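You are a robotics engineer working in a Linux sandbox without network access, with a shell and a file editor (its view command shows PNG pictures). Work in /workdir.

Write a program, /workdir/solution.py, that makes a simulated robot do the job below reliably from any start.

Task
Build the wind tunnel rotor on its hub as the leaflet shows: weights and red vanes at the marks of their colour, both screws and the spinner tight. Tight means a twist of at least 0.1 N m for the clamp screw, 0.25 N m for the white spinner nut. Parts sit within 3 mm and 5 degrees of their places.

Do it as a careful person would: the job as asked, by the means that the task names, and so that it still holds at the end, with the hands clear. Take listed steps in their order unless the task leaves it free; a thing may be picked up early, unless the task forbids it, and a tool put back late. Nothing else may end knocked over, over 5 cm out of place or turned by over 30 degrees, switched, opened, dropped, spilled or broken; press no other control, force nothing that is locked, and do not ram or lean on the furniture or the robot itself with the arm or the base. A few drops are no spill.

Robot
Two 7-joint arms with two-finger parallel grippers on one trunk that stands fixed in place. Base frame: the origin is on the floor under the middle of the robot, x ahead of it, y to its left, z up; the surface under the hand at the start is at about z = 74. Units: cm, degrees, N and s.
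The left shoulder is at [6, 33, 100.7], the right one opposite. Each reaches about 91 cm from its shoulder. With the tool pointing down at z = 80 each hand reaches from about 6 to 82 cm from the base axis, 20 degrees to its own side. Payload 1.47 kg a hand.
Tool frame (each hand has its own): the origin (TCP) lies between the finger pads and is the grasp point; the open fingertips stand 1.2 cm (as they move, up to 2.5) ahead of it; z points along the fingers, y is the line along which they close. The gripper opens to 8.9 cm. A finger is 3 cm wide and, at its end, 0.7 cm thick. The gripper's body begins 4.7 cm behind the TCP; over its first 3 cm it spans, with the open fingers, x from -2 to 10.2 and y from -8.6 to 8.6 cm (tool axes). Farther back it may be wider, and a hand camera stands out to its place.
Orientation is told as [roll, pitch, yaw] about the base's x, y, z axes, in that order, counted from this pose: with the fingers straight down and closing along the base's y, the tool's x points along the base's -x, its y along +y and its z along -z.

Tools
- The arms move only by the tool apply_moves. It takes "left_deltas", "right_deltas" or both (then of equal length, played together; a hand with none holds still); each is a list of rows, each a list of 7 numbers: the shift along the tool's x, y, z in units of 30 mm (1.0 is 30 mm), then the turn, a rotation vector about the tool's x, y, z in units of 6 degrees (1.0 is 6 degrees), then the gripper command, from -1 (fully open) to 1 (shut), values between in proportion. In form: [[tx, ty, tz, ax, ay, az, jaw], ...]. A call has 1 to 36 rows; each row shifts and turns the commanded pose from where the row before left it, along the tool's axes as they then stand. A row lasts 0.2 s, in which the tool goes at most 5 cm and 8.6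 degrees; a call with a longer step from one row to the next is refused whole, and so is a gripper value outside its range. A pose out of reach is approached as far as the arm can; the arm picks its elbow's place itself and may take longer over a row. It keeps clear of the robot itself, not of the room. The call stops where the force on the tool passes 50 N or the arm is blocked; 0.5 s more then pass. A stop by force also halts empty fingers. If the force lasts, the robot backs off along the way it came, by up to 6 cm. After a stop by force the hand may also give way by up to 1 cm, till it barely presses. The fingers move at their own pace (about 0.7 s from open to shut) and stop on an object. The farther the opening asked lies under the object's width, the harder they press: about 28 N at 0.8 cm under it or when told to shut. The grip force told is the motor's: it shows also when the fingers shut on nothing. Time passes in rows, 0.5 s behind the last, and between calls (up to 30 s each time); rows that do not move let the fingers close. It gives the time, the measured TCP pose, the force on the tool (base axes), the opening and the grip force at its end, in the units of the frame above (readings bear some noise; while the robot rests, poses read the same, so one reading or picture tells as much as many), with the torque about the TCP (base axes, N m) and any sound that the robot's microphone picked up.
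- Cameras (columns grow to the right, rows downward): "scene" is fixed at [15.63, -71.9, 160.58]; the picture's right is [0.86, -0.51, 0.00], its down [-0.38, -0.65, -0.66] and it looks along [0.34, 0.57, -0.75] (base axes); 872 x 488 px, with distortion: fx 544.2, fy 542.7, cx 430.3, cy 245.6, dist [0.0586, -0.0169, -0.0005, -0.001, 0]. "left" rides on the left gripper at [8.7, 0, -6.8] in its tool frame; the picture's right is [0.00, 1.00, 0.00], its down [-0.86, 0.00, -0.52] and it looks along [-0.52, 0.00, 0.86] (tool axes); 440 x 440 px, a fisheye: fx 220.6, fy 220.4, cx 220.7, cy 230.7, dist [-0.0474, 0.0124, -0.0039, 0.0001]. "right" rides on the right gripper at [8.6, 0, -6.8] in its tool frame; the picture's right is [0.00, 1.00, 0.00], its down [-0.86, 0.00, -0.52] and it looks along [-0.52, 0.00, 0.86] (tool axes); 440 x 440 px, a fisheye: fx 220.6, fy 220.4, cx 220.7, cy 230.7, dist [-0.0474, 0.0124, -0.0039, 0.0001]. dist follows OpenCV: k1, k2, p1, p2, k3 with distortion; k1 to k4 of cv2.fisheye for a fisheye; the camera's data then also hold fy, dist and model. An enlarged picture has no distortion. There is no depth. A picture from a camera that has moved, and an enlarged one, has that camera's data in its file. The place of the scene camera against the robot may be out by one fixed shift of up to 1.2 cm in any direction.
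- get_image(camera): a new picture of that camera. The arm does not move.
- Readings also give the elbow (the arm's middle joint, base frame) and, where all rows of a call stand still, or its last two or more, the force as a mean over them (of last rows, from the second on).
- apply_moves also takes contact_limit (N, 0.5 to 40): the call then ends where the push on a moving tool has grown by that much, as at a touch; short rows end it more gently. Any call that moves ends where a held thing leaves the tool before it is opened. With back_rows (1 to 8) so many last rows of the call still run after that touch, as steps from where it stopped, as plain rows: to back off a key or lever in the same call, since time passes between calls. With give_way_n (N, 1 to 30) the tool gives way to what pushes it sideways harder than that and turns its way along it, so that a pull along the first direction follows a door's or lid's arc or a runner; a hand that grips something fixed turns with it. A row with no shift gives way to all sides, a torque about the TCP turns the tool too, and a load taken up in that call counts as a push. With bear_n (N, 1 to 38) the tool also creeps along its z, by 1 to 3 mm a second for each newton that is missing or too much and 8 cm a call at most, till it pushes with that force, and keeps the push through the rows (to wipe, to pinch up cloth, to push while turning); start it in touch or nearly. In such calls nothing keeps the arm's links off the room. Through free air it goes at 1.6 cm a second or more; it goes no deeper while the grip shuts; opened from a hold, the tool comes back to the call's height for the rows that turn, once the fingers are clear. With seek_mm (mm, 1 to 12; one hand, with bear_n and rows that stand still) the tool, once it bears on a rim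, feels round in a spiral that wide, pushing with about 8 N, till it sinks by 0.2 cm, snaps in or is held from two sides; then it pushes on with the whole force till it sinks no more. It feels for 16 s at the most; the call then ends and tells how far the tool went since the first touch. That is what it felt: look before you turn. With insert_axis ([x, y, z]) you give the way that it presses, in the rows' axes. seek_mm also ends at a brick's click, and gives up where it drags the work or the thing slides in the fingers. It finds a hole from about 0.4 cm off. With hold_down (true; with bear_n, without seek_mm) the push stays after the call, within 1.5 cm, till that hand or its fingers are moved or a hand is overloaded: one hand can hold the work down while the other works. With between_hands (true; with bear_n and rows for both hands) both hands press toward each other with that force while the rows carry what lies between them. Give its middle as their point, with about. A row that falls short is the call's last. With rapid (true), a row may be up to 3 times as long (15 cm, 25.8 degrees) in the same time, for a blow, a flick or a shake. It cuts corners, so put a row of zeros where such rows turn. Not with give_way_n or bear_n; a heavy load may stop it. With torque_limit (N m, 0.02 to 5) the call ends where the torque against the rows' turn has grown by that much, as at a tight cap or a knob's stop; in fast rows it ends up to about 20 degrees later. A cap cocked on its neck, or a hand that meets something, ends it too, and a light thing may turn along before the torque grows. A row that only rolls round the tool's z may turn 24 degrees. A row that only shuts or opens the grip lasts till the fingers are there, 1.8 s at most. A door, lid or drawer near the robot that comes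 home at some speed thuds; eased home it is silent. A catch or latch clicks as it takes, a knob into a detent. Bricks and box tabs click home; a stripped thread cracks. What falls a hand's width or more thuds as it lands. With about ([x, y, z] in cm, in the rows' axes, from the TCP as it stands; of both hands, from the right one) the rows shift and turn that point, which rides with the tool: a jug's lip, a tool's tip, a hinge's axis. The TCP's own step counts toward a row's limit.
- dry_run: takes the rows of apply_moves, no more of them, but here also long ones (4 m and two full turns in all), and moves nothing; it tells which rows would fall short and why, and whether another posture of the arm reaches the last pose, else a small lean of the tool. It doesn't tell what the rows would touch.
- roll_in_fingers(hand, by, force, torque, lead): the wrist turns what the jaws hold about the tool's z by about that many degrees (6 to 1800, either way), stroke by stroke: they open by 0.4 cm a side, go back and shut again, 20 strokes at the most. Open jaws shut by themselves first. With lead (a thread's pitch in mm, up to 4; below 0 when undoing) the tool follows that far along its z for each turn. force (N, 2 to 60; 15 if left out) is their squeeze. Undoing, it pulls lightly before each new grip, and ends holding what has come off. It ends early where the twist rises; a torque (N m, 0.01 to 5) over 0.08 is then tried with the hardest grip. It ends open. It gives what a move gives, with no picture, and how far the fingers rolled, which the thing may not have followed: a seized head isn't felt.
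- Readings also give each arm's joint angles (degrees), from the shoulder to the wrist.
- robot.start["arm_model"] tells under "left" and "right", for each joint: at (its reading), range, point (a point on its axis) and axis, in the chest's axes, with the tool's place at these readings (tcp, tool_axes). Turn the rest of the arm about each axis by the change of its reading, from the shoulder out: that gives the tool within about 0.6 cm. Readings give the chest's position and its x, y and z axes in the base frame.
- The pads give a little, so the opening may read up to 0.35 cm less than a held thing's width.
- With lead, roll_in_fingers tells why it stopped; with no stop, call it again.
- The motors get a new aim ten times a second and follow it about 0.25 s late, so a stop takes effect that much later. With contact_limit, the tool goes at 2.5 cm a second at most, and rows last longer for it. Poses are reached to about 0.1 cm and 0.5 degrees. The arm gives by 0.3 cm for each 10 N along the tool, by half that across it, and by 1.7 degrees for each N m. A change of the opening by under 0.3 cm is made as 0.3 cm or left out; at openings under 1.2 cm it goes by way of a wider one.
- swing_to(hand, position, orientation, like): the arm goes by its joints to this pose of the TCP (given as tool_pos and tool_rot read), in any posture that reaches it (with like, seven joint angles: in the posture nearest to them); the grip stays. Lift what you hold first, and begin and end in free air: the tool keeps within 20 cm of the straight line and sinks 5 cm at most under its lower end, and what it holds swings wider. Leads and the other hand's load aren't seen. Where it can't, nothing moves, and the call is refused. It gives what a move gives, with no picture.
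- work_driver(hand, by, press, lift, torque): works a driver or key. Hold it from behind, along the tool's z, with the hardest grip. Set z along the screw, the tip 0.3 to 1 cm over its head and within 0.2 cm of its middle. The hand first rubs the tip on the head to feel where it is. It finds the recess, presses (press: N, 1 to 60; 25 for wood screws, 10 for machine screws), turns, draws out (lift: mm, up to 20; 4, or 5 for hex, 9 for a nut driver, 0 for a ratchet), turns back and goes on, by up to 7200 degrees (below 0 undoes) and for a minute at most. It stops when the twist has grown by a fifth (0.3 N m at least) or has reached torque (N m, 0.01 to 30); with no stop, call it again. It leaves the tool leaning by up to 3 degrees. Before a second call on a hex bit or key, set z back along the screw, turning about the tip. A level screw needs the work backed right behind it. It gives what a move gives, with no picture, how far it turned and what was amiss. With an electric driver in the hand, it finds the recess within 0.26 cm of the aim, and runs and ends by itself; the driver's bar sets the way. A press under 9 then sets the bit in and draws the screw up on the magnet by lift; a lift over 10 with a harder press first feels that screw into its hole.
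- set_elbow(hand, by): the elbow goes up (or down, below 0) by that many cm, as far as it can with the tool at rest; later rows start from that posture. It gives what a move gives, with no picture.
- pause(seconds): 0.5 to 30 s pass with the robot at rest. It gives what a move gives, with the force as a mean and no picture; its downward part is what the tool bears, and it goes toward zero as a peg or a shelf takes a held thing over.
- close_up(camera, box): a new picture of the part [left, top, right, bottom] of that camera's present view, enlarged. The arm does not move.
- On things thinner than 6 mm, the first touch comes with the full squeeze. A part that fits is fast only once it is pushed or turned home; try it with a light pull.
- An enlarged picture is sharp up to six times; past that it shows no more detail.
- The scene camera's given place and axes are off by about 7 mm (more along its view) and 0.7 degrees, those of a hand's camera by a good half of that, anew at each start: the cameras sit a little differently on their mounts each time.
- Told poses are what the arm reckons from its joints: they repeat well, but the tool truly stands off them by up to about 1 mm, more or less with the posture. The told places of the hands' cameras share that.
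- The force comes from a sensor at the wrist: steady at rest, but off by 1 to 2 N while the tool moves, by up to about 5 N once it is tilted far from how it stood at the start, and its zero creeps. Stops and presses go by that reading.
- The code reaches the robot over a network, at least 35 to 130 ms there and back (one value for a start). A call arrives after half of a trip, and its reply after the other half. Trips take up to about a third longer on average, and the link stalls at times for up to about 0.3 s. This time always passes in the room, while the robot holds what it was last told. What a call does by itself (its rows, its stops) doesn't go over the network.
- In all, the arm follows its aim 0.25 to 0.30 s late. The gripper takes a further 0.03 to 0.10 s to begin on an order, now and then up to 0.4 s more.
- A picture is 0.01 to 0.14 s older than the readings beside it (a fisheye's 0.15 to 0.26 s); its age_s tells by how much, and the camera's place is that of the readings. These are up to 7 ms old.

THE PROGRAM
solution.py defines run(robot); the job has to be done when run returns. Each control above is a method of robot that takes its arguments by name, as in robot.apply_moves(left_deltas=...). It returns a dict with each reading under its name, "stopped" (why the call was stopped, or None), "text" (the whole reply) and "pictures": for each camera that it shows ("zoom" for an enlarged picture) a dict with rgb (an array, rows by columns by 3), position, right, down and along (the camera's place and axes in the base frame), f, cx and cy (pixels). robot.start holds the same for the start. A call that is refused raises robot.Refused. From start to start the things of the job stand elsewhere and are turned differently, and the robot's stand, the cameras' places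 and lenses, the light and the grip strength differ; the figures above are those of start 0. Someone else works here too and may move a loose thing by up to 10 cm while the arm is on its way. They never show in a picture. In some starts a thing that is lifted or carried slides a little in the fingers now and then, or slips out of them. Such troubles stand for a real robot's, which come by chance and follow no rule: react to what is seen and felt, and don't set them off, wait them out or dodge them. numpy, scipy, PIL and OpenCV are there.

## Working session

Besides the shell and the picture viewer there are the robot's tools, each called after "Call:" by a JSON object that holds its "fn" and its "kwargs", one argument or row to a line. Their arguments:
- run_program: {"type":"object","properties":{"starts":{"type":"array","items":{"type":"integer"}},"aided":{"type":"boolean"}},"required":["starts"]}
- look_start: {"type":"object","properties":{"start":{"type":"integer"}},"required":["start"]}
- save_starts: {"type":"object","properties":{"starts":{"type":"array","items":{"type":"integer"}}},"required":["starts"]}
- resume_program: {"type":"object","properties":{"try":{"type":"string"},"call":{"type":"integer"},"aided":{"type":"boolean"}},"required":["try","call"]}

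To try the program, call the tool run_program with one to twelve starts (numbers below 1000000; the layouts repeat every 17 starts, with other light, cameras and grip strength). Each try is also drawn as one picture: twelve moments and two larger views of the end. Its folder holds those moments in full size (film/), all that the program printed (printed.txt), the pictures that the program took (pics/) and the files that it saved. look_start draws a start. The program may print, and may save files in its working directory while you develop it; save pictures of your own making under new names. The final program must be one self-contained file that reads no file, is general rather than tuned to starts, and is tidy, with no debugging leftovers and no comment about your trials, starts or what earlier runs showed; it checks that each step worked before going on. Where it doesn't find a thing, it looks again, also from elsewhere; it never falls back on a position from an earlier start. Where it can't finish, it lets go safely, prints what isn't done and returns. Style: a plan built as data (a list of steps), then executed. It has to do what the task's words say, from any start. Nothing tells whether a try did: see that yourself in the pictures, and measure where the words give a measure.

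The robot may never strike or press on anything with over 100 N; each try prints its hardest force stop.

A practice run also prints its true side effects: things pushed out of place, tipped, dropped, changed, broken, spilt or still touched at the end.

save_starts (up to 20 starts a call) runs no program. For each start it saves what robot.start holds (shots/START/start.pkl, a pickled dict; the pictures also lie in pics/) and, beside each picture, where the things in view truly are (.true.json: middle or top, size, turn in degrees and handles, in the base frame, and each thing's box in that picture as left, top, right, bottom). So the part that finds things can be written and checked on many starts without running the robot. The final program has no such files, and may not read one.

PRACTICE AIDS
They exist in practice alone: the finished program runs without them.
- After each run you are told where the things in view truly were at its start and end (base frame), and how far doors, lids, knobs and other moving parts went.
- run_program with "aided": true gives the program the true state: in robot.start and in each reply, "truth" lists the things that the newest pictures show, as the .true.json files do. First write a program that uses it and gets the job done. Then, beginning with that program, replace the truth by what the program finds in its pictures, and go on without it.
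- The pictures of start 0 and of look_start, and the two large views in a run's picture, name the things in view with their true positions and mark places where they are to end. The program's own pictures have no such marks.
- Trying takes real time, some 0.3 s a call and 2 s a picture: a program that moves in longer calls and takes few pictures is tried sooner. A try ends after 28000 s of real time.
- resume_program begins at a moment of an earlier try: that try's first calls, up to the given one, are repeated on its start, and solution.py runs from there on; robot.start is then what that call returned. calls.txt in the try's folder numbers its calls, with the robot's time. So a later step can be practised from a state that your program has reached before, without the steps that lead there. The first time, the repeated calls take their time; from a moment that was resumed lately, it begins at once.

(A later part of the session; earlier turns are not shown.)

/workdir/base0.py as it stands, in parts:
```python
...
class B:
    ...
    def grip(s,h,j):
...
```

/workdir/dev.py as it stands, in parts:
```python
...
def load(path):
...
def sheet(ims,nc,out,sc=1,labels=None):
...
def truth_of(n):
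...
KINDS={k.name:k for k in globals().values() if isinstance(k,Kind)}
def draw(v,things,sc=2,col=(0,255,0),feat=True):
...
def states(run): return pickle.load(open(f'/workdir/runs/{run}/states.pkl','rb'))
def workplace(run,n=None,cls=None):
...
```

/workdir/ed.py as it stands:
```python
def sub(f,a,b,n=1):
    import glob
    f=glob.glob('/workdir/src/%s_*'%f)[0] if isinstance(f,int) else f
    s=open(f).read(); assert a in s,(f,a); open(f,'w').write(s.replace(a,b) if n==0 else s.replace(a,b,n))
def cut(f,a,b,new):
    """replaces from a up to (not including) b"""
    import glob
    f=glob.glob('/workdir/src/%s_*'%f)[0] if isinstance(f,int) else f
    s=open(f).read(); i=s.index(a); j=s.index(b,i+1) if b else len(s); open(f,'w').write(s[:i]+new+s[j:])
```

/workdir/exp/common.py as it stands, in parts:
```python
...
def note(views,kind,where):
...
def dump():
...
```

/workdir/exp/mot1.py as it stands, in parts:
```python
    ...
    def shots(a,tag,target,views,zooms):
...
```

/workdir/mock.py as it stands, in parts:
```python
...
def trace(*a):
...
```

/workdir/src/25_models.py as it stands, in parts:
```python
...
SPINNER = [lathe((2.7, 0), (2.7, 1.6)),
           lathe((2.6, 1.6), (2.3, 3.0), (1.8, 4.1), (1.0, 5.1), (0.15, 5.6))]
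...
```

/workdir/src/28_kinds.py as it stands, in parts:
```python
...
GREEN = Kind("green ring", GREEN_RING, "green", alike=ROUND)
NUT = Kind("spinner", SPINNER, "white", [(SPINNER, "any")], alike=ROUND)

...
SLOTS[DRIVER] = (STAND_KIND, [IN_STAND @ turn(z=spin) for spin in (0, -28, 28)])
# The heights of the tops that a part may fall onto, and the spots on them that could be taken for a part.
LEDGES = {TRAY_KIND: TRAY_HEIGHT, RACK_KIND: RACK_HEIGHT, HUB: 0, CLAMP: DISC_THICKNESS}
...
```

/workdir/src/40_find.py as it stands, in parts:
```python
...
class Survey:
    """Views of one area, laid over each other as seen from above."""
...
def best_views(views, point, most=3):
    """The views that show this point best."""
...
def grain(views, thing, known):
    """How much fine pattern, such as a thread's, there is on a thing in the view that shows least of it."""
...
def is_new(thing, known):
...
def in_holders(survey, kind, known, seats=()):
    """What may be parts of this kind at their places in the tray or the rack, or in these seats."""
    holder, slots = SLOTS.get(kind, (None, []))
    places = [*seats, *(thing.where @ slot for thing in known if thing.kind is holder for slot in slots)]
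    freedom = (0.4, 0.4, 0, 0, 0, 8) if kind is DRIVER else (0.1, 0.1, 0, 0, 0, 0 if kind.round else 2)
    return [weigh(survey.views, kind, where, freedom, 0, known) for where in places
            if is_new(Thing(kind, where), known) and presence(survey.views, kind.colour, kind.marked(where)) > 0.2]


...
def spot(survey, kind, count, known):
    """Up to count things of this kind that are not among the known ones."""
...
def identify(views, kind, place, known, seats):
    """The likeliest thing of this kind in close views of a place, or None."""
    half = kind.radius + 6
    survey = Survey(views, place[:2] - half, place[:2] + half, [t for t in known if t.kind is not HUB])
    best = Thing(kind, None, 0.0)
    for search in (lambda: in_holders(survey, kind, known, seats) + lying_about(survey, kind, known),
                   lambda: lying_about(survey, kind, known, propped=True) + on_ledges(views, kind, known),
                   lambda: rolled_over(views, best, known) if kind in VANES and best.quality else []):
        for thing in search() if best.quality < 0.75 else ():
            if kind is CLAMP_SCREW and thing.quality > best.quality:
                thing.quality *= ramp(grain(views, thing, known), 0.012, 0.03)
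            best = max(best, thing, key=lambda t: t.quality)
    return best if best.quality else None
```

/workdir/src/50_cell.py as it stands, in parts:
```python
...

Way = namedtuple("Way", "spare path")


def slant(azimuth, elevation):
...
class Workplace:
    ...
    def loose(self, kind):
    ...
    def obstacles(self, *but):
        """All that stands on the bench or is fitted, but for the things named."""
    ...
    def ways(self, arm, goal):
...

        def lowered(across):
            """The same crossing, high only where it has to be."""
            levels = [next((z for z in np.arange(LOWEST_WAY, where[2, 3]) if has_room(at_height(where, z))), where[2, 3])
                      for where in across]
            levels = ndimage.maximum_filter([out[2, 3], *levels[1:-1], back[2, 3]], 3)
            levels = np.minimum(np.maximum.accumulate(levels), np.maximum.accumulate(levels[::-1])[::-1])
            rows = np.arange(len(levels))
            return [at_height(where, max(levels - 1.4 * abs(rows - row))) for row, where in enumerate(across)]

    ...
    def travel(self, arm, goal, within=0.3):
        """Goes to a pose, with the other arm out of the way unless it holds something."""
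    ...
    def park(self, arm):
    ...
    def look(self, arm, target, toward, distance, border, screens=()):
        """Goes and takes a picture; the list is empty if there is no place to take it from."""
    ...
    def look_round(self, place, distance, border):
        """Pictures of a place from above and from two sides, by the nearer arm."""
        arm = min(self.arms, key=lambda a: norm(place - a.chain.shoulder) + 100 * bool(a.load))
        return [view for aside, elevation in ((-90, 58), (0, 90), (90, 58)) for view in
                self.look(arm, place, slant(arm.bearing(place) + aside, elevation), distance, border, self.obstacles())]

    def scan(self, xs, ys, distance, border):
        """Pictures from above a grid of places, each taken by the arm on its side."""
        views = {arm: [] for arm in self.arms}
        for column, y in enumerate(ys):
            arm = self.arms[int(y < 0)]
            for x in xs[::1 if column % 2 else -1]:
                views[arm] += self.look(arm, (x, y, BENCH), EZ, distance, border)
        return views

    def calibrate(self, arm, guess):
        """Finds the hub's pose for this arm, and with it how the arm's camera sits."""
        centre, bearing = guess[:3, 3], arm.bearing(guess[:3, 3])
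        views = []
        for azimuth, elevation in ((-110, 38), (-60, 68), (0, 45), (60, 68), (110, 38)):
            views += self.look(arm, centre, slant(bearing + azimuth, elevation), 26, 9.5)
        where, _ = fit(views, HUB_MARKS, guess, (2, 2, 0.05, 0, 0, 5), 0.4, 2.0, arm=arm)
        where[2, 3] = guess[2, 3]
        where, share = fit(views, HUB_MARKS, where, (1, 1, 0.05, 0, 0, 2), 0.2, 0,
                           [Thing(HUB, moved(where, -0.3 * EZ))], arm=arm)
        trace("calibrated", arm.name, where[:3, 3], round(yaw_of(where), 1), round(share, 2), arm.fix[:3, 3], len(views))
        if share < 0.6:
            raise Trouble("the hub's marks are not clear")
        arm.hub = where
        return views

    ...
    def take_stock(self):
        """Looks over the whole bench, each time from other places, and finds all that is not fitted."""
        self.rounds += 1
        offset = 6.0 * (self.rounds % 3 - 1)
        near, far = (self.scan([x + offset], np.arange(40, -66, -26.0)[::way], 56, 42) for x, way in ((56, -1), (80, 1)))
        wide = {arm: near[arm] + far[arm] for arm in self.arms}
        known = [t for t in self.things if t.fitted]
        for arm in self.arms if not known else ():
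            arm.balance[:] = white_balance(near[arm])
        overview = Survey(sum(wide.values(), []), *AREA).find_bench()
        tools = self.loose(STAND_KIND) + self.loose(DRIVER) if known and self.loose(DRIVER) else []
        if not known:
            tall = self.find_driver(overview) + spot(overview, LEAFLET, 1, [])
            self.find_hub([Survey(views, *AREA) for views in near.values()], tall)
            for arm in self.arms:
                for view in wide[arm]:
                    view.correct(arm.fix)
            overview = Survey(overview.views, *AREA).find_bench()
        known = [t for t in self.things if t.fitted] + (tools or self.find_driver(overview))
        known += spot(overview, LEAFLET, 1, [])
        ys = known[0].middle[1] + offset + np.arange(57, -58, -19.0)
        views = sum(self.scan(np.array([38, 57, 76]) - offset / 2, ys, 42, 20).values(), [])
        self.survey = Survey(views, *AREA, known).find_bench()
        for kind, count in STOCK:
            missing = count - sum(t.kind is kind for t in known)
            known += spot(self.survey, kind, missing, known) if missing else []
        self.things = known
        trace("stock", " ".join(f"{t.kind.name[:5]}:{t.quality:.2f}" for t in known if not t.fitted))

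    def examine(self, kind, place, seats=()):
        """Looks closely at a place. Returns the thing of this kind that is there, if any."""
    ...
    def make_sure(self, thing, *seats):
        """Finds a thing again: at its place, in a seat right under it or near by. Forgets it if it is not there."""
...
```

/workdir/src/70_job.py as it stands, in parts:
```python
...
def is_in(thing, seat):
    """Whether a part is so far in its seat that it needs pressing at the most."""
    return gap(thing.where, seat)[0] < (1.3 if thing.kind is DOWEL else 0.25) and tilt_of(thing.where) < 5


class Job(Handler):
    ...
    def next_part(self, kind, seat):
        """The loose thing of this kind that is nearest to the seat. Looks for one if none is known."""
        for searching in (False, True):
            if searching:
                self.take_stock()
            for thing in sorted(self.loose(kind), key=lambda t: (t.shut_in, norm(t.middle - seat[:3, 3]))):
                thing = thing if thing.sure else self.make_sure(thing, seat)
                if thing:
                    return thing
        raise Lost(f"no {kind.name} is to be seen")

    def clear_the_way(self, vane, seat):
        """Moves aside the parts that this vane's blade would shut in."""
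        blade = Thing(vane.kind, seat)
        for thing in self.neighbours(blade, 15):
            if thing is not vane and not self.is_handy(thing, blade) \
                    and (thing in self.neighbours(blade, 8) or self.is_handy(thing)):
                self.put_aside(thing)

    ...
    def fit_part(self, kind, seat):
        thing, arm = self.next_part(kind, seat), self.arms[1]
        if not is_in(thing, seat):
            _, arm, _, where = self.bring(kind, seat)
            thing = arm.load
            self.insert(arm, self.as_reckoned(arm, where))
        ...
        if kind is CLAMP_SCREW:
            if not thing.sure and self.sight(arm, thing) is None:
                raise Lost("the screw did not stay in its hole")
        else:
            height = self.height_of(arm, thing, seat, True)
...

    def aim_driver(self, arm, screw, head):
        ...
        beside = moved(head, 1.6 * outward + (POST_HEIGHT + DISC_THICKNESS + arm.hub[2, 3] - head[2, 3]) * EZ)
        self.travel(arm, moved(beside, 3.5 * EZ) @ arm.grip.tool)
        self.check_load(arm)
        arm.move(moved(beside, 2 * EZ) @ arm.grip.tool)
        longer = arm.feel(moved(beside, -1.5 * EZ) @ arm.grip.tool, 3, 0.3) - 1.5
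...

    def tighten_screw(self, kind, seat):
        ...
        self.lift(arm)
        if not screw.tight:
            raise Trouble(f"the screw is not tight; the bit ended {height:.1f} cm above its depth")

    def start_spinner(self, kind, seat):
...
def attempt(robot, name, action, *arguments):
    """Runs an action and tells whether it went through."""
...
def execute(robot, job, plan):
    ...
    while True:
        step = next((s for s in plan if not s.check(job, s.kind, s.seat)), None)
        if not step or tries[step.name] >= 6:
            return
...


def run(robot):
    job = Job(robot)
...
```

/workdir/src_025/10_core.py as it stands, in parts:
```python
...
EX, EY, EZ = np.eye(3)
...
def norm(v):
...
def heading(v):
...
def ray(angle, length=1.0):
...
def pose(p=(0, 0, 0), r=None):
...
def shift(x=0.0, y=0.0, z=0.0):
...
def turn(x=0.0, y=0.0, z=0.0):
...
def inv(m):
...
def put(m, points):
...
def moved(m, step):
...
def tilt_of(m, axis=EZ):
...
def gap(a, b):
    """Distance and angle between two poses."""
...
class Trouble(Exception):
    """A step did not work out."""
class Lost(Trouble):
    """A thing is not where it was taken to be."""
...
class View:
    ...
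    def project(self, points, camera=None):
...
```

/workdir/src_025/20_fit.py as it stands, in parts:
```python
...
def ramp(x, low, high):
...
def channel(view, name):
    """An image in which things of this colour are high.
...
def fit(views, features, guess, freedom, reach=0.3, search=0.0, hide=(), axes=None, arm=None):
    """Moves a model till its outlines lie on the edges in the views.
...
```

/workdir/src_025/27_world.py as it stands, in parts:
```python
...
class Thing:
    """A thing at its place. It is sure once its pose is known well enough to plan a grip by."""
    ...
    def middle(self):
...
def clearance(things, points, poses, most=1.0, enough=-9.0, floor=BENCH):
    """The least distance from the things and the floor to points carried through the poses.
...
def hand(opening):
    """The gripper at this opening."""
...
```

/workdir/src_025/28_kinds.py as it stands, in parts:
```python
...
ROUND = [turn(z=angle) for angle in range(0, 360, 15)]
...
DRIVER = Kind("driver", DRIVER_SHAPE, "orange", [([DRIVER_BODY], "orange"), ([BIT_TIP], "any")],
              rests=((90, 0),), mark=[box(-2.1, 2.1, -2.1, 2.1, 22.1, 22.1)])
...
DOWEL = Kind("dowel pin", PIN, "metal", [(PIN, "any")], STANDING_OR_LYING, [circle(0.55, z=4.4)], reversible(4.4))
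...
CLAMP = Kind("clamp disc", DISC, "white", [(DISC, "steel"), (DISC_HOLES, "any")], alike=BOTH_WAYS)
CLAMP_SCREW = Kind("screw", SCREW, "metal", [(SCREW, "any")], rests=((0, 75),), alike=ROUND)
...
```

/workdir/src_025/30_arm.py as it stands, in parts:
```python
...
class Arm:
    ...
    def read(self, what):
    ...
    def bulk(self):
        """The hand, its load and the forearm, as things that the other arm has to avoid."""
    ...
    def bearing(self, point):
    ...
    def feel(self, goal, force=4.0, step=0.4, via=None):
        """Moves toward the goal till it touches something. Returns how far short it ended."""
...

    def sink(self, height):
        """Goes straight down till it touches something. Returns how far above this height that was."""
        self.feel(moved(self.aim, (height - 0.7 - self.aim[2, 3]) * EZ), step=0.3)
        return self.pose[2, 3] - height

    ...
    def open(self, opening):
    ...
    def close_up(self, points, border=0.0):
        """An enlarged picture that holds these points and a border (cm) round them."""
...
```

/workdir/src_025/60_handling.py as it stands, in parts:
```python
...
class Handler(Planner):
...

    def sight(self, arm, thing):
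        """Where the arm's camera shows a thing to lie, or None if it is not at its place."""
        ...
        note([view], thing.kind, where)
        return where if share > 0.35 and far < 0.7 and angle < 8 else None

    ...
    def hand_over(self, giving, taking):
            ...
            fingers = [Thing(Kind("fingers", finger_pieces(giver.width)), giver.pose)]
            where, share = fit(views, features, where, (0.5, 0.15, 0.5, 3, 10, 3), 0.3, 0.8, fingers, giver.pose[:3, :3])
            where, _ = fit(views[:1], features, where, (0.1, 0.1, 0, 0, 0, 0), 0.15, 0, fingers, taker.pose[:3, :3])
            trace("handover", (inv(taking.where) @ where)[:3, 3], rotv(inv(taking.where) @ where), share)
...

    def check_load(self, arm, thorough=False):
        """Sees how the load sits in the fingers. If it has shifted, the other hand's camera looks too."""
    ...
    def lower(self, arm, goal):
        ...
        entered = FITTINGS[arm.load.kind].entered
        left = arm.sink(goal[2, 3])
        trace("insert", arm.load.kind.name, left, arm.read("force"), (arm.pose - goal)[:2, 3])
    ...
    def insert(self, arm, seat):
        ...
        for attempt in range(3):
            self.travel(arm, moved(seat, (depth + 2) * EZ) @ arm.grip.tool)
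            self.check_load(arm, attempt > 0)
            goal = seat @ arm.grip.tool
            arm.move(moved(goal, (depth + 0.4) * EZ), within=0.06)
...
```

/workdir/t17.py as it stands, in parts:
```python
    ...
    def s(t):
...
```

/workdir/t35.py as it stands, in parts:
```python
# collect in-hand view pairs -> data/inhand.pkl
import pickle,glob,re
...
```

View /workdir/v/a.png

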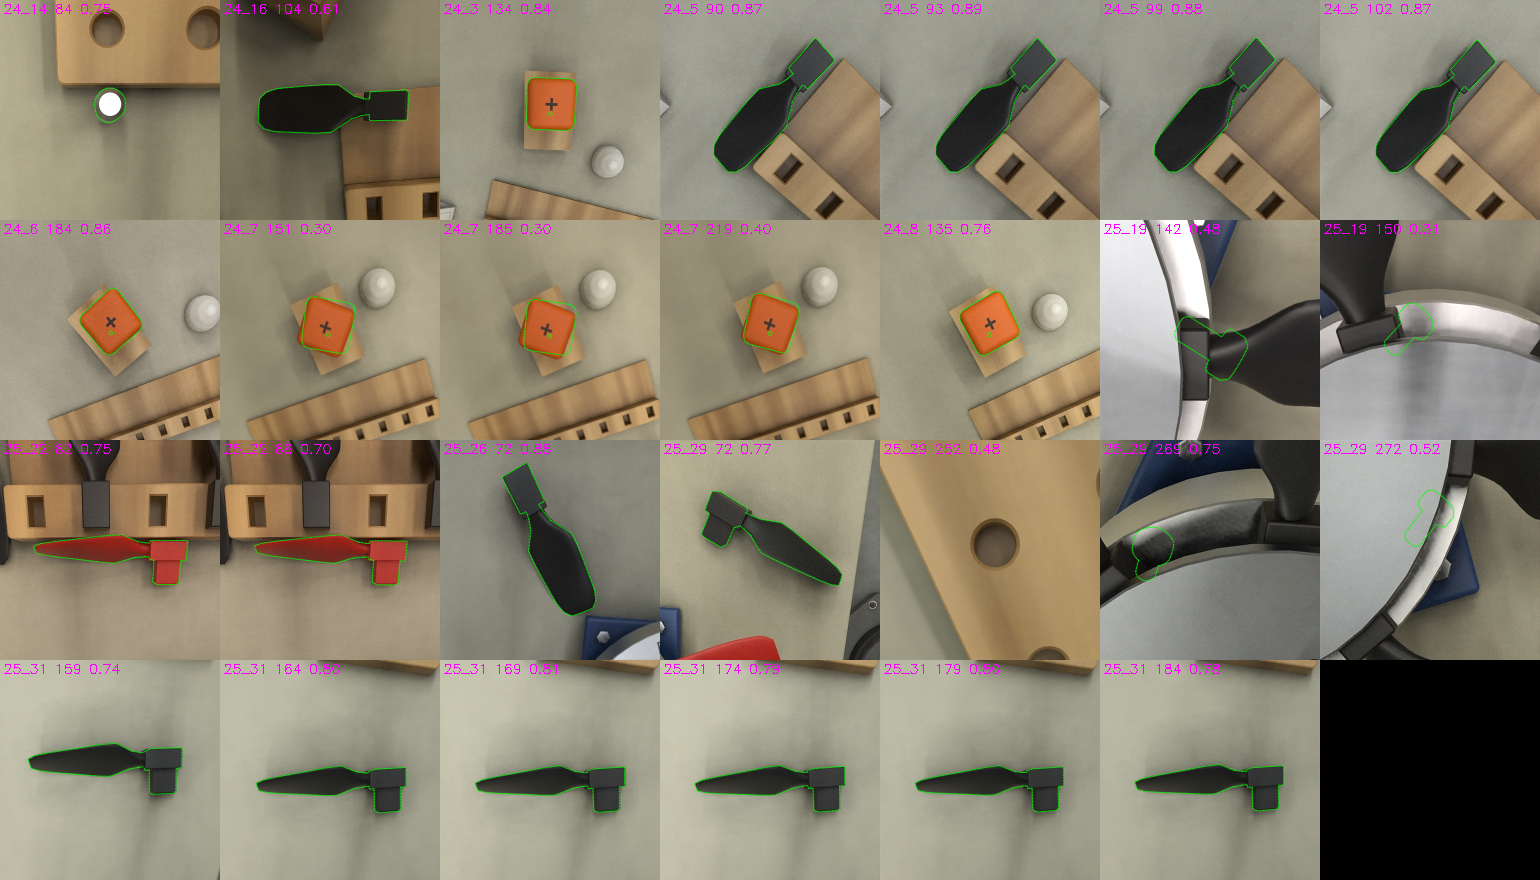

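```bash
cd /workdir; python3 - <<'E'
from ed import *
sub(40,"ramp(grain(views, thing, known), 0.012, 0.03)","ramp(grain(views, thing, known), 0.015, 0.035) * ramp(thing.quality, 0.35, 0.7)")
open('/workdir/src/40_find.py','a').write('''

def in_fingers(own, other, kind, guess, hide):
    """Where a held thing is, by the views of the hand that holds it and of the other: (pose, share found).

    It may have slid along the pads and turned between them.
    """
    pads, axes, best = own.tool @ shift(z=1.5), own.tool[:3, :3], (guess, 0.0)
    freedom = (1, 0.1, 1, 0, 15, 0) if kind.round else (1, 0.1, 1, 3, 15, 3)
    for angle, search in ((0, 0), (0, 1.0), (0, 2.0), *itertools.product((-12, 12, -26, 26, -45, 45), [2.0])):
        where = pads @ turn(y=angle) @ inv(pads) @ guess
        if search:
            where, _ = fit([other], kind.features, where, (1, 0, 1, 0, 15, 0), 0.5, search, hide, axes)
        where, share = fit([own, other], kind.features, where, freedom, 0.4, 0, hide, axes)
        best = max(best, (where, share - 0.02 * search - abs(angle) / 500), key=lambda found: found[1])
        if search and best[1] > 0.6:
            break
    return best
''')
E
cat > t37.py <<'E'
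exec(open('dev.py').read())
H=pickle.load(open('data/inhand.pkl','rb')); rng=np.random.default_rng(0); ims=[];L=[]
amp=float(sys.argv[1]); n=0
for e in H[::int(sys.argv[2])] if sys.argv[2].isdigit() else [e for e in H if e['run']==sys.argv[2]]:
    pickle.dump(e['shots'],open('/tmp/_h.pkl','wb')); own,oth=load('/tmp/_h.pkl'); k,w=oth.extra['fits'][0]; k=KINDS[k]
    pads=own.tool@shift(z=1.5); d=rng.uniform(-1,1,3)*amp; g=pads@shift(d[0],0,d[1])@turn(y=20*d[2])@inv(pads)@w
    t0=time.process_time(); f,s=in_fingers(own,oth,k,g,[Thing(hand(round(own.width,1)),own.tool)]); n+=1
    err=norm(put(f,k.middle)-put(w,k.middle)),(gap(f,w)[1])
    if err[0]>.25 or err[1]>4 or s<.45:
        print(e['run'],e['p'],e['what'],k.name,e['text'][-7:],'-> %.2f'%s,np.round(err,1),d.round(1),'%.1fs'%(time.process_time()-t0),flush=True)
        for v in (own,oth): ims.append(cv2.resize(draw(v,[(k,f)],1),(440,440))); L.append(f"{e['run'][1:3]}_{e['run'][9:]} {e['p']} {s:.2f}")
print(n); sheet(ims[:40],8,'v/a.png',.45,L)
E
timeout 560 python3 t37.py 1 1
```

```text
024_start14 115 handover black vane 9] 0.49 -> 0.45 [ 1.1 15.3] [ 0.4 -0.2 -0.7] 0.5s
024_start16 108 load2 black vane  0.36 1 -> 0.71 [ 0.3 11. ] [-0.1  0.9 -0. ] 0.3s
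024_start3 118 handover screw 3] 0.93 -> 0.80 [1.4 9.7] [-0.2  0.5  0.4] 0.1s
024_start3 125 handover screw 9] 0.82 -> 0.90 [1.5 2.1] [ 0.9 -0.8  0.5] 0.0s
024_start6 175 handover screw 2] 0.98 -> 0.85 [0.5 3. ] [0.5 0.  0.9] 0.1s
024_start7 142 handover screw 9] 0.95 -> 0.79 [1.  4.8] [ 0.9 -0.3  0.1] 0.1s
024_start7 225 load2 driver  0.62 1 -> 0.64 [0.3 1.6] [ 0.2  0.7 -0.7] 0.2s
024_start8 110 handover black vane 2] 0.43 -> 0.44 [0.9 7.7] [ 0.3 -0.5  0.4] 0.5s
024_start8 126 handover screw 9] 0.76 -> 0.84 [0.9 4. ] [-0.9 -0.2 -0.1] 0.1s
025_start18 134 handover black vane 8] 0.38 -> 0.31 [0.1 0.5] [0.9 0.9 0.5] 0.5s
025_start18 189 handover driver 7] 0.77 -> 0.36 [1.2 4.3] [ 0.  -0.8  1. ] 0.4s
025_start19 167 handover screw 8] 0.99 -> 0.82 [ 1.  23.5] [-0.6 -0.2 -0.9] 0.1s
025_start22 157 load2 clamp disc  0.55 1 -> 0.52 [0.4 1.5] [ 0.6 -0.   1. ] 0.7s
025_start22 164 handover screw 9] 0.94 -> 0.78 [0.9 3.5] [-0.6  0.9  0.6] 0.1s
025_start23 113 handover black vane  ] 0.43 -> 0.44 [ 0.4 10.4] [-0.2  0.8 -0.8] 0.5s
025_start23 129 handover screw 7] 0.78 -> 0.67 [1.  1.4] [-0.4  0.6 -0.5] 0.1s
025_start24 131 handover black vane  ] 0.41 -> 0.35 [0.  1.2] [0.4 0.6 1. ] 0.5s
025_start25 130 handover screw 4] 0.84 -> 0.68 [0.2 7.8] [ 0.8  0.2 -0.9] 0.1s
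025_start26 125 load2 driver  0.55 1 -> 0.60 [0.1 5.3] [0.1 0.6 1. ] 0.3s
025_start27 127 load2 driver  0.73 1 -> 0.73 [0.3 1.2] [-0.6  0.7  0.1] 0.1s
025_start31 128 handover black vane 1] 0.48 -> 0.41 [0.  5.3] [-0.7  0.2  0.4] 0.5s
025_start31 130 handover black vane 2] 0.26 -> 0.78 [0.6 6.6] [-0.7 -0.4  0.4] 0.1s
025_start31 134 load2 black vane  0.24 1 -> 0.34 [1.4 5.8] [ 0.8 -0.3 -0.5] 0.5s
123
```

View /workdir/v/a.png

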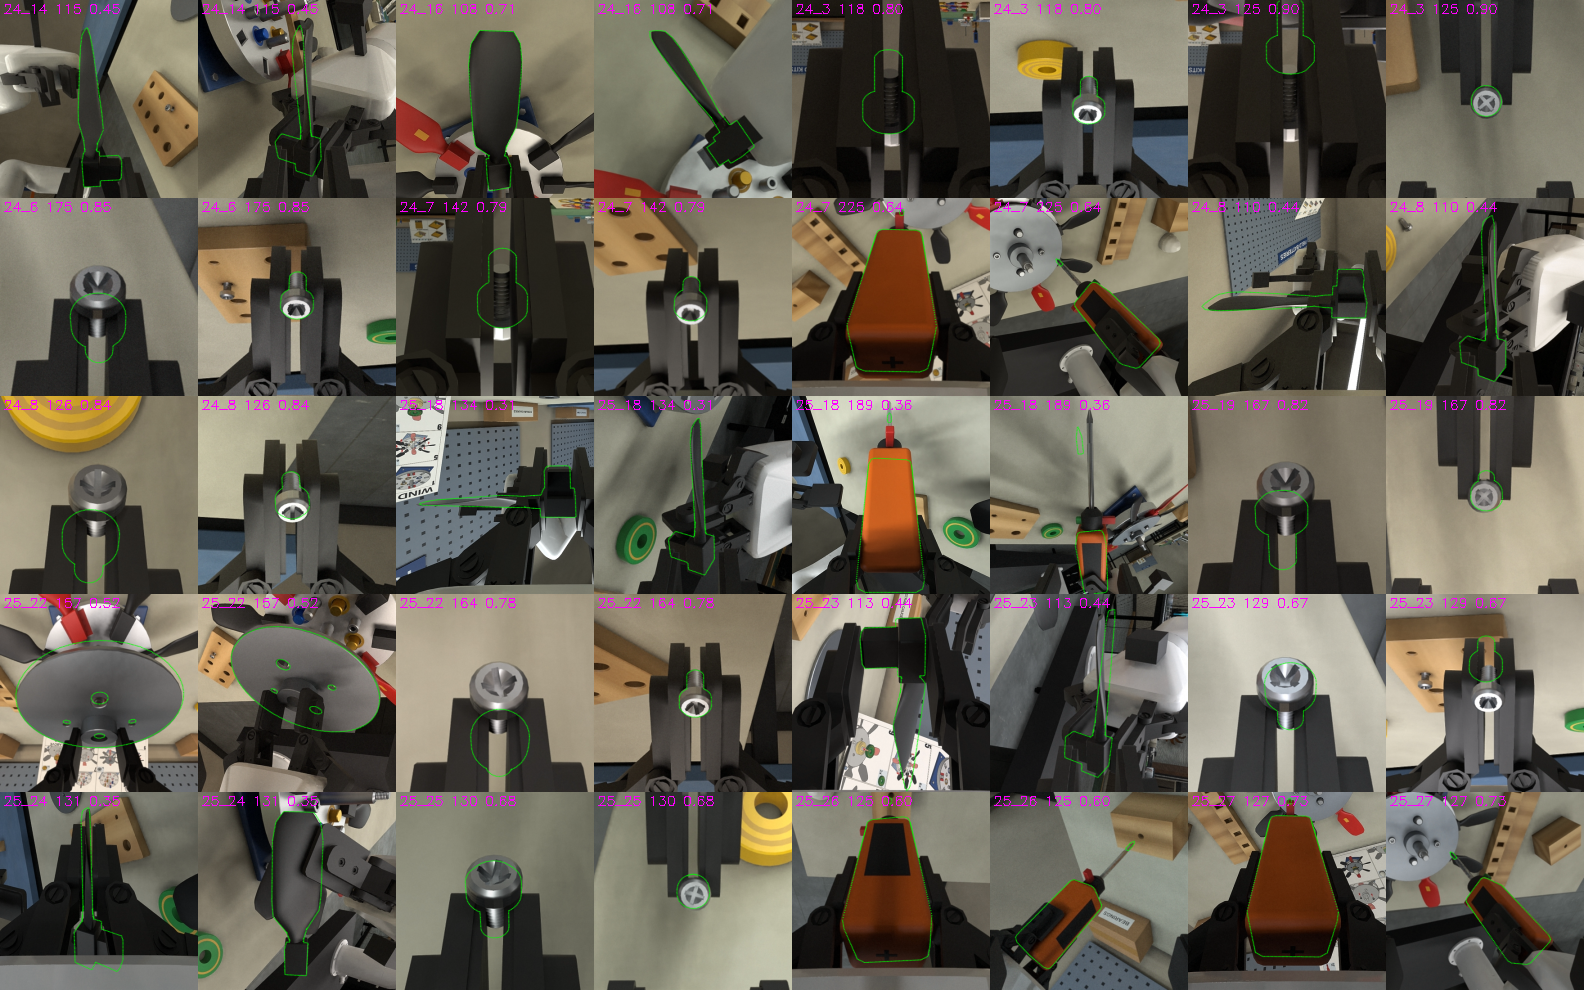

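```bash
cd /workdir; python3 - <<'E'
from ed import *
cut(40,"    pads, axes, best = own.tool",None,'''    views, pads, axes, best = [own, other], own.tool @ shift(z=1.5), own.tool[:3, :3], (guess, 0.0)
    freedom = (1, 0.1, 1, 0, 15, 0) if kind.round else (1, 0.1, 1, 3, 15, 3)
    for angle, search in ((0, 0), (0, 0.8), *itertools.product((0, -12, 12, -26, 26, -45, 45), [1.8])):
        for searched in (views, [other]) if search else (views,):
            where, _ = fit(searched, kind.features, pads @ turn(y=angle) @ inv(pads) @ guess, freedom, 0.35, search, hide, axes)
            where, _ = fit(views, kind.features, where, freedom, 0.3, 0, hide, axes)
            share = np.mean([fit([view], kind.features, where, np.zeros(6), 0.1, 0, hide)[1] for view in views])
            best = max(best, (where, share - 0.02 * search - abs(angle) / 500), key=lambda found: found[1])
        if search and best[1] > (0.8 if kind.colour == "metal" else 0.65):
            break
    return best
''')
E
timeout 560 python3 t37.py 1 1 & (sleep 1; sed 's/_h.pkl/_h2.pkl/g; s/v.a.png/v\/b.png/' t37.py > /tmp/t37b.py; timeout 560 python3 /tmp/t37b.py 0.15 1 > /tmp/o2.txt); wait; echo; cat /tmp/o2.txt
```

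```text
024_start11 80 handover red vane  ] 0.53 -> 0.60 [0.1 4.5] [0.2 0.5 0.1] 1.7s
024_start14 115 handover black vane 9] 0.49 -> 0.45 [ 1.1 15.3] [ 0.4 -0.2 -0.7] 1.6s
024_start15 127 load2 driver  0.58 1 -> 0.49 [0.3 5.5] [ 0.6 -0.5 -0.9] 1.3s
024_start16 76 handover black vane 3] 0.50 -> 0.45 [0.  0.5] [-0.2 -0.6 -0.8] 1.5s
024_start16 108 load2 black vane  0.36 1 -> 0.73 [ 0.3 11.5] [-0.1  0.9 -0. ] 0.5s
024_start16 128 handover screw 3] 0.90 -> 0.93 [ 0.1 18.9] [-0.1  0.2  1. ] 0.2s
024_start3 118 handover screw 3] 0.93 -> 0.81 [0.9 7.3] [-0.2  0.5  0.4] 0.2s
024_start3 125 handover screw 9] 0.82 -> 0.82 [ 1.  24.2] [ 0.9 -0.8  0.5] 0.4s
024_start3 138 load2 driver  0.73 1 -> 0.67 [0.3 1.8] [ 0.9  0.9 -1. ] 0.8s
024_start6 175 handover screw 2] 0.98 -> 0.90 [ 0.1 15.9] [0.5 0.  0.9] 0.2s
024_start6 191 load2 driver  0.68 1 -> 0.60 [0.3 1.7] [-0.3 -0.1  0.9] 1.3s
024_start7 225 load2 driver  0.62 1 -> 0.65 [0.3 2.5] [ 0.2  0.7 -0.7] 0.7s
024_start8 110 handover black vane 2] 0.43 -> 0.46 [1.  7.5] [ 0.3 -0.5  0.4] 1.6s
024_start8 126 handover screw 9] 0.76 -> 0.85 [ 1.1 15.4] [-0.9 -0.2 -0.1] 0.6s
025_start18 134 handover black vane 8] 0.38 -> 0.43 [0.2 2.8] [0.9 0.9 0.5] 1.6s
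025_start19 167 handover screw 8] 0.99 -> 0.82 [1.5 6.1] [-0.6 -0.2 -0.9] 0.2s
025_start22 157 load2 clamp disc  0.55 1 -> 0.54 [0.3 1.6] [ 0.6 -0.   1. ] 2.3s
025_start23 129 handover screw 7] 0.78 -> 0.70 [1.  0.6] [-0.4  0.6 -0.5] 0.9s
025_start24 131 handover black vane  ] 0.41 -> 0.39 [0.1 1.9] [0.4 0.6 1. ] 1.5s
025_start24 153 handover screw 1] 0.95 -> 0.88 [2.4 2.1] [0.9 0.  0.5] 0.1s
025_start26 125 load2 driver  0.55 1 -> 0.42 [0.3 1.7] [0.1 0.6 1. ] 1.4s
025_start27 127 load2 driver  0.73 1 -> 0.72 [0.4 1.5] [-0.6  0.7  0.1] 0.3s
025_start29 107 handover black vane 6] 0.84 -> 0.52 [0.3 3.3] [-1.  -0.7  0.8] 1.5s
025_start31 128 handover black vane 1] 0.48 -> 0.43 [0.2 3.2] [-0.7  0.2  0.4] 1.6s
025_start31 130 handover black vane 2] 0.26 -> 0.59 [0.6 6.6] [-0.7 -0.4  0.4] 1.5s
025_start31 134 load2 black vane  0.24 1 -> 0.35 [0.1 5. ] [ 0.8 -0.3 -0.5] 1.5s
123

024_start11 80 handover red vane  ] 0.53 -> 0.60 [0.1 4.5] [0.  0.1 0. ] 1.7s
024_start11 138 load2 driver  0.75 1 -> 0.69 [0.1 4.4] [-0.1  0.1  0. ] 0.2s
024_start16 108 load2 black vane  0.36 1 -> 0.82 [ 0.3 11.5] [-0.   0.1 -0. ] 0.3s
024_start3 125 handover screw 9] 0.82 -> 0.91 [0.1 6.5] [ 0.1 -0.1  0.1] 0.1s
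024_start7 225 load2 driver  0.62 1 -> 0.71 [0.3 1.8] [ 0.   0.1 -0.1] 0.2s
024_start8 126 handover screw 9] 0.76 -> 0.79 [0.1 9.7] [-0.1 -0.  -0. ] 0.9s
025_start19 167 handover screw 8] 0.99 -> 0.91 [0.3 6.8] [-0.1 -0.  -0.1] 0.2s
025_start24 131 handover black vane  ] 0.41 -> 0.58 [0.1 4.9] [0.1 0.1 0.1] 1.5s
025_start25 130 handover screw 4] 0.84 -> 0.84 [0.3 7.1] [ 0.1  0.  -0.1] 0.1s
025_start26 125 load2 driver  0.55 1 -> 0.69 [0.1 5.5] [0.  0.1 0.1] 0.3s
025_start31 130 handover black vane 2] 0.26 -> 0.62 [0.6 6.6] [-0.1 -0.1  0.1] 1.5s
025_start31 134 load2 black vane  0.24 1 -> 0.40 [0.1 5.4] [ 0.1 -0.  -0.1] 1.5s
123
```

View /workdir/v/b.png

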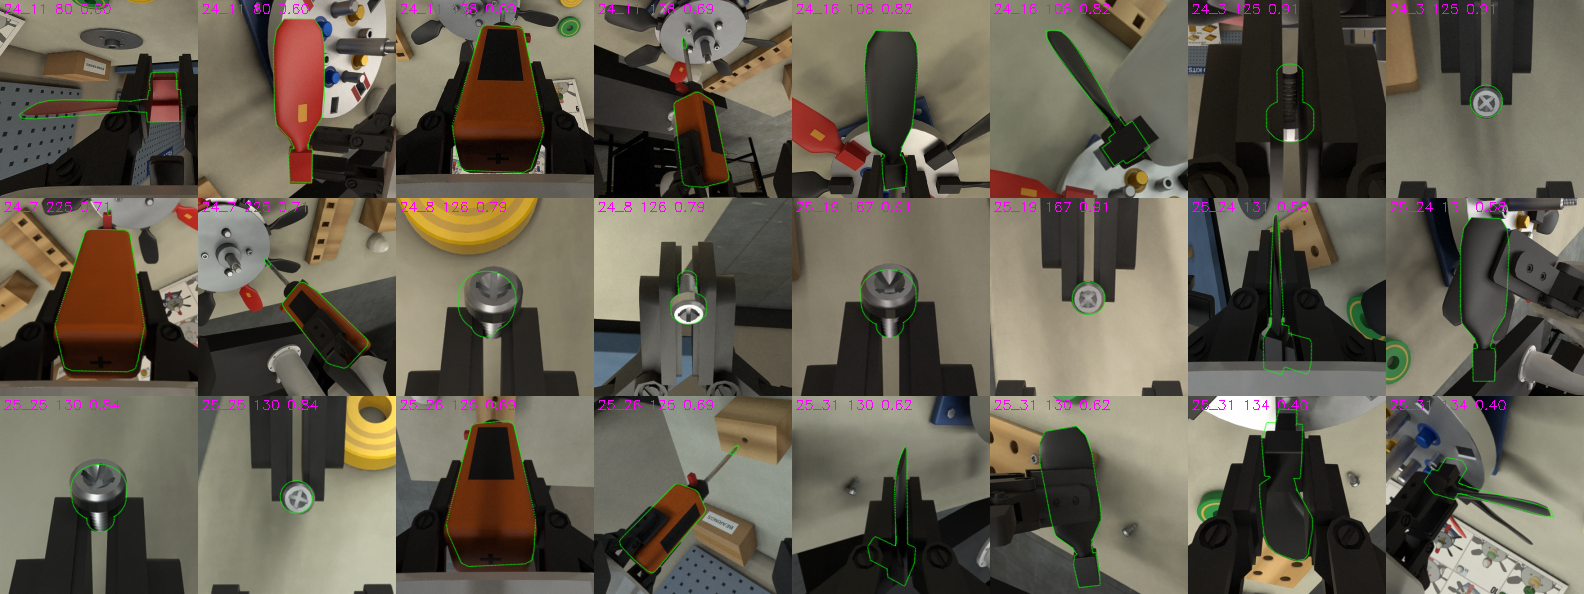

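```bash
cd /workdir; python3 - <<'E'
from ed import *
sub(40,"def in_fingers(own, other, kind, guess, hide):","def in_fingers(own, other, kind, guess, hide, askew=0.0):")
sub(40,"    It may have slid along the pads and turned between them.\n","    It may have slid along the pads and turned between them, and may meet them so many degrees askew.\n")
sub(40,"    freedom = (1, 0.1, 1, 0, 15, 0) if kind.round else (1, 0.1, 1, 3, 15, 3)\n","    freedom = (1, 0.1, 1, askew, 5 if kind is CLAMP_SCREW else 15, 4 if kind is CLAMP else askew)\n")

# hand-over
cut(60,"            where, share = fit(views, features, where, (0.5, 0.15","            where, _ = fit(views[:1]",'''            where, share = in_fingers(views[1], views[0], thing.kind, where, fingers, askew=2)
''')
cut(60,"    def check_load","    def lower",'''    def view_of_load(self, arm):
        """The other hand's view of the load. The arm turns toward that hand till it can take one."""
        helper, thing, shoulder = self.other(arm), arm.load, pose(arm.chain.shoulder)
        for _ in range(4):
            axes = arm.aim[:3, :3]
            side = axes[:, 1] * np.sign(axes[:, 1] @ (helper.chain.shoulder - thing.middle)) - 0.6 * axes[:, 0]
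            target = np.r_[thing.middle[:2], min(thing.middle[2], put(arm.aim, (0, 0, 3))[2])]
            for view in self.look(helper, target, slant(heading(side), 25), 14 + 1.5 * thing.kind.radius,
                                  thing.kind.radius + 2, self.obstacles() + arm.bulk[:1]):
                self.park(helper)
                return view
            nearer = shoulder @ turn(z=-13 * arm.side) @ inv(shoulder) @ moved(arm.aim, ray(arm.bearing(target), -4))
            raised = [moved(nearer, rise * EZ) for rise in range(0, 26, 2)]
            self.travel(arm, max(raised, key=lambda where: clearance(self.obstacles(), arm.skin, [where], 3)))
        raise Trouble(f"the {helper.name} camera gets no view of the {thing.kind.name}")

    def check_load(self, arm, thorough=False):
        """Sees how the load sits in the fingers. If it has shifted, the other hand's camera looks too."""
        thing, features, things = arm.load, arm.load.kind.features, self.obstacles()
        view = arm.close_up(thing.corners, 1.2)
        guess, spin = view.tool @ inv(arm.grip.tool), 2 if thing.kind is CLAMP else 0
        where, share = fit([view], features, guess, (0.08, 0.05, 0.1, 0, 0, spin), 0.2, 0.5, things, view.tool[:3, :3])
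        trace("load", (inv(view.tool) @ where - inv(arm.grip.tool))[:3, 3], gap(where, guess)[1], share)
        if thorough or share < 0.45 or gap(where, guess)[0] > 0.18:
            other, view = self.view_of_load(arm), arm.close_up(thing.corners, 1.5)
            guess, things = view.tool @ inv(arm.grip.tool), things + arm.bulk[:1]
            where, share = in_fingers(view, other, thing.kind, guess, things)
            where, _ = fit([view], features, where, (0.1, 0.05, 0, 0, 0, 0), 0.15, 0, things, view.tool[:3, :3])
            trace("load2", (inv(view.tool) @ where - inv(arm.grip.tool))[:3, 3], gap(where, guess)[1], share, 1)
            note([other], thing.kind, where)
            if share < 0.3:
                raise Trouble(f"the {thing.kind.name} is not to be made out in the {arm.name} hand")
        note([view], thing.kind, where)
        arm.grip = replace(arm.grip, tool=inv(where) @ view.tool)

    def hover(self, arm, where, thorough=False):
        """Brings the load to a pose, allowing for how it sits in the fingers."""
        self.travel(arm, where @ arm.grip.tool)
        self.check_load(arm, thorough)
        if gap(arm.aim, where @ arm.grip.tool)[0] > 0.6:
            self.travel(arm, where @ arm.grip.tool)

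''')
sub(60,'''            self.travel(arm, moved(seat, (depth + 2) * EZ) @ arm.grip.tool)
            self.check_load(arm, attempt > 0)
''','''            self.hover(arm, moved(seat, (depth + 2) * EZ), attempt > 0)
''')
sub(70,'''        self.travel(arm, moved(beside, 3.5 * EZ) @ arm.grip.tool)
        self.check_load(arm)
''','''        self.hover(arm, moved(beside, 3.5 * EZ))
''')
E
sed -n '/def examine/,$p' src/50_cell.py
```

```text
    def examine(self, kind, place, seats=()):
        """Looks closely at a place. Returns the thing of this kind that is there, if any."""
        views = self.look_round(place, 15 + 1.7 * kind.radius, kind.radius + 2.5)
        if len(views) < 2:
            return None
        best = identify(views, kind, place, self.obstacles(), seats)
        trace("examined", kind.name, place, *((best.middle - place, tilt_of(best.where), best.quality) if best else ()))
        note(views, kind, best.where) if best else None
        return Thing(kind, best.where, best.quality, True) if best and best.quality > 0.35 else None

    def reckon_falls(self):
        """Takes what was lost in mid-air to have fallen straight down."""
        for thing in (t for t in self.obstacles() if not t.sure and not t.fitted):
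            while clearance(self.obstacles(thing), thing.kind.skin, [thing.where]) > 0.3:
                thing.where = moved(thing.where, -0.3 * EZ)

    def make_sure(self, thing, *seats):
        """Finds a thing again: at its place, in a seat right under it or near by. Forgets it if it is not there."""
        self.things.remove(thing)
        kind, place = thing.kind, thing.middle
        above = [place - put(seat, kind.middle) for seat in seats]
        found = self.examine(kind, place, [s for s, d in zip(seats, above) if norm(d[:2]) < 2 and d[2] > -0.3])
        if not found:
            views = self.look_round(place, 36, 18)
            nearby = spot(Survey(views, place[:2] - 22, place[:2] + 22, self.obstacles()), kind, 2,
                          self.obstacles()) if views else []
            found = next(filter(None, (self.examine(kind, t.middle) for t in nearby)), None)
        self.things += [found] if found else []
        return found
```

```bash
cd /workdir; python3 - <<'E'
from ed import *
cut(50,"    def examine(self","    def reckon_falls",'''    def examine(self, kind, place, seats=()):
        """Looks closely at a place, and once more at a find that lies off its middle. Returns the find, if any."""
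        for _ in range(2):
            views = self.look_round(place, 15 + 1.7 * kind.radius, kind.radius + 2.5)
            best = identify(views, kind, place, self.obstacles(), seats) if len(views) > 1 else None
            trace("examined", kind.name, place, *((best.middle - place, tilt_of(best.where), best.quality) if best else ()))
            note(views, kind, best.where) if best else None
            if not best or best.quality < 0.25 or norm(best.middle - place) < 2.2:
                break
            place = best.middle
        return Thing(kind, best.where, best.quality, True) if best and best.quality > 0.35 else None

    def pick_out(self, kind, survey, best=None):
        """Examines the likeliest places in a survey till a find is beyond doubt. Returns the best find, if any."""
        for maybe in spot(survey, kind, 3, self.obstacles()):
            if not best or best.quality < BEYOND_DOUBT:
                best = max(best, self.examine(kind, maybe.middle), key=lambda t: t.quality if t else 0)
        return best

''')
cut(50,"        if not found:\n            views = self.look_round(place, 36","        self.things += [found]",'''        views = self.look_round(place, 36, 18) if not found or found.quality < BEYOND_DOUBT else []
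        if views:
            found = self.pick_out(kind, Survey(views, place[:2] - 22, place[:2] + 22, self.obstacles()), found)
''')
sub(50,"\nWay = namedtuple","BEYOND_DOUBT = 0.55                 # the quality of a find that ends a search\n\nWay = namedtuple")
cut(50,"        return [view for aside, elevation in ((-90, 58)","    def scan",'''        views = []
        for aside, elevation in ((-90, 58), (0, 90), (90, 58), (180, 50), (0, 58)):
            toward = slant(arm.bearing(place) + aside, elevation)
            for view in self.look(arm, place, toward, distance, border, self.obstacles()) if len(views) < 3 else ():
                views += [view] if all(norm(view.eye - other.eye) > 0.2 * distance for other in views) else []
        return views

''')
sub(50,'''            known += spot(self.survey, kind, missing, known) if missing else []
''','''            found = spot(self.survey, kind, missing, known) if missing else []
            unseen = [Thing(kind, t.where) for t in self.loose(kind) if is_new(t, known + found)]
            known += (found + unseen)[:missing]
''')
cut(70,"        for searching in (False, True):","    def clear_the_way",'''        for searching in (False, True):
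            if searching:
                self.take_stock()
            for thing in sorted(self.loose(kind), key=lambda t: (t.shut_in, norm(t.middle - seat[:3, 3]))):
                thing = thing if thing.sure else self.make_sure(thing, seat)
                if thing:
                    return thing
        thing = self.pick_out(kind, self.survey)
        if not thing:
            raise Lost(f"no {kind.name} is to be seen")
        self.things.append(thing)
        return thing

''')
# screws
sub(30,'''    def sink(self, height):
        """Goes straight down till it touches something. Returns how far above this height that was."""
        self.feel(moved(self.aim, (height - 0.7 - self.aim[2, 3]) * EZ), step=0.3)
''','''    def sink(self, height, gently=False):
        """Goes straight down till it touches something. Returns how far above this height that was."""
        beyond, force, step = (0.12, 2.5, 0.1) if gently else (0.7, 4.0, 0.3)
        self.feel(moved(self.aim, (height - beyond - self.aim[2, 3]) * EZ), force, step)
''')
sub(60,"left = arm.sink(goal[2, 3])","left = arm.sink(goal[2, 3], gently=arm.load.kind is CLAMP_SCREW)")
sub(70,'''            if not thing.sure and self.sight(arm, thing) is None:
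                raise Lost("the screw did not stay in its hole")
''','''            if not thing.sure and self.sight(arm, thing, within=0.3) is None:
                raise Lost("the screw is not to be made out in its hole")
''')
sub(60,"def sight(self, arm, thing):","def sight(self, arm, thing, within=0.7):")
sub(60,"far < 0.7 and angle < 8","far < within and angle < 8")
sub(70,'''        if not screw.tight:
            raise Trouble(f"the screw is not''','''        if not screw.tight:
            screw.fitted, screw.sure = height > -0.4, False
            raise Trouble(f"the screw is not''')
sub(70,'''    return gap(thing.where, seat)[0] < (1.3 if thing.kind is DOWEL else 0.25) and tilt_of(thing.where) < 5
''','''    off, play = (thing.where - seat)[:3, 3], {DOWEL: 1.3, CLAMP_SCREW: 0.7}.get(thing.kind, 0.25)
    return norm(off[:2]) < 0.25 and abs(off[2]) < play and tilt_of(thing.where) < 5
''')
sub(40,'''    freedom = (0.4, 0.4, 0, 0, 0, 8) if kind is DRIVER else (0.1, 0.1, 0, 0, 0, 0 if kind.round else 2)
''','''    freedom = PLAY_IN_SLOT.get(kind, (0.1, 0.1, 0, 0, 0, 0 if kind.round else 2))
''')
sub(28,"# The heights of the tops","PLAY_IN_SLOT = {DRIVER: (0.4, 0.4, 0, 0, 0, 8), CLAMP_SCREW: (0.1, 0.1, 0.15, 0, 0, 0)}\n# The heights of the tops")
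sub(28,'[(SPINNER, "any")], alike=ROUND)','[(SPINNER, "any")], rests=((0, 106), (0, 0)), alike=ROUND)')
cut(70,"        if not step or tries","def run(robot)",'''        if not step or tries[step.name] >= 10:
            return
        tries[step.name] += 1
        if tries[step.name] % 4 == 0:
            attempt(robot, "look over the bench again", job.take_stock)
        trace("STEP", step.name)
        if attempt(robot, step.name, step.action, job, step.kind, step.seat):
            job.failures.clear()
        elif not any(attempt(robot, "free the hands", job.free_hands) for _ in range(4)):
            return


''')
E
cat > t38.py <<'E'
# brass in the stock views: crops and channels
__name__='x'
exec(open('/workdir/t17.py').read())
import os
def survey_views(run):
    S=states(run); n0=min(k for k in S if k!='start'); f=f'/tmp/_{run}.pkl'
    if not os.path.exists(f): pickle.dump([s for s in pickle.load(open(f'runs/{run}/shots.pkl','rb')) if s['call']<=n0],open(f,'wb'))
    al=load(f); nw=next(i for i,v in enumerate(al) if 'scan' not in v.tag); return [v for v in al if 'scan' in v.tag][nw:],workplace(run,n0)
if sys.argv[1:]:
  ims=[]
  for run in sys.argv[2:]:
    vs,w=survey_views(run); n=int(run.split('start')[1])
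    for t in truth_of(n):
        if t['name'].startswith('brass'):
            p=np.array(t['centre'])
            for v in best_views(vs,p,2):
                c=v.project(p).astype(int); cr=lambda im: cv2.resize(cv2.getRectSubPix(im,(44,44),(float(c[0]),float(c[1]))),(99,99),interpolation=cv2.INTER_CUBIC)
                ims+=[cr(v.rgb),cr(np.uint8(channel(v,sys.argv[1])*255))]
    while len(ims)%8: ims.append(ims[-1]*0)
  sheet(ims,16,'v/a.png',1,['']*999)
E
grep -h " stock " runs/025_start*/log.txt | grep -o "brass:[0-9.]* brass:[0-9.]*\|blue :[0-9.]* dowel" | tr '\n' ';'; python3 t38.py yellow 025_start{17,18,19,22,23,24,25,26,27,29,30,31} 024_start{2,6,7,11}
```

```text
brass:0.83 brass:0.56;brass:0.57 brass:0.77;brass:0.84 brass:0.66;brass:0.93 brass:0.56;brass:0.52 brass:0.57;brass:0.80 brass:0.68;brass:0.97 brass:0.68;brass:0.98 brass:0.71;brass:0.92 brass:0.55;brass:0.78 brass:0.55;brass:0.85 brass:0.49;blue :0.62 dowel;brass:0.36 brass:0.25;
```

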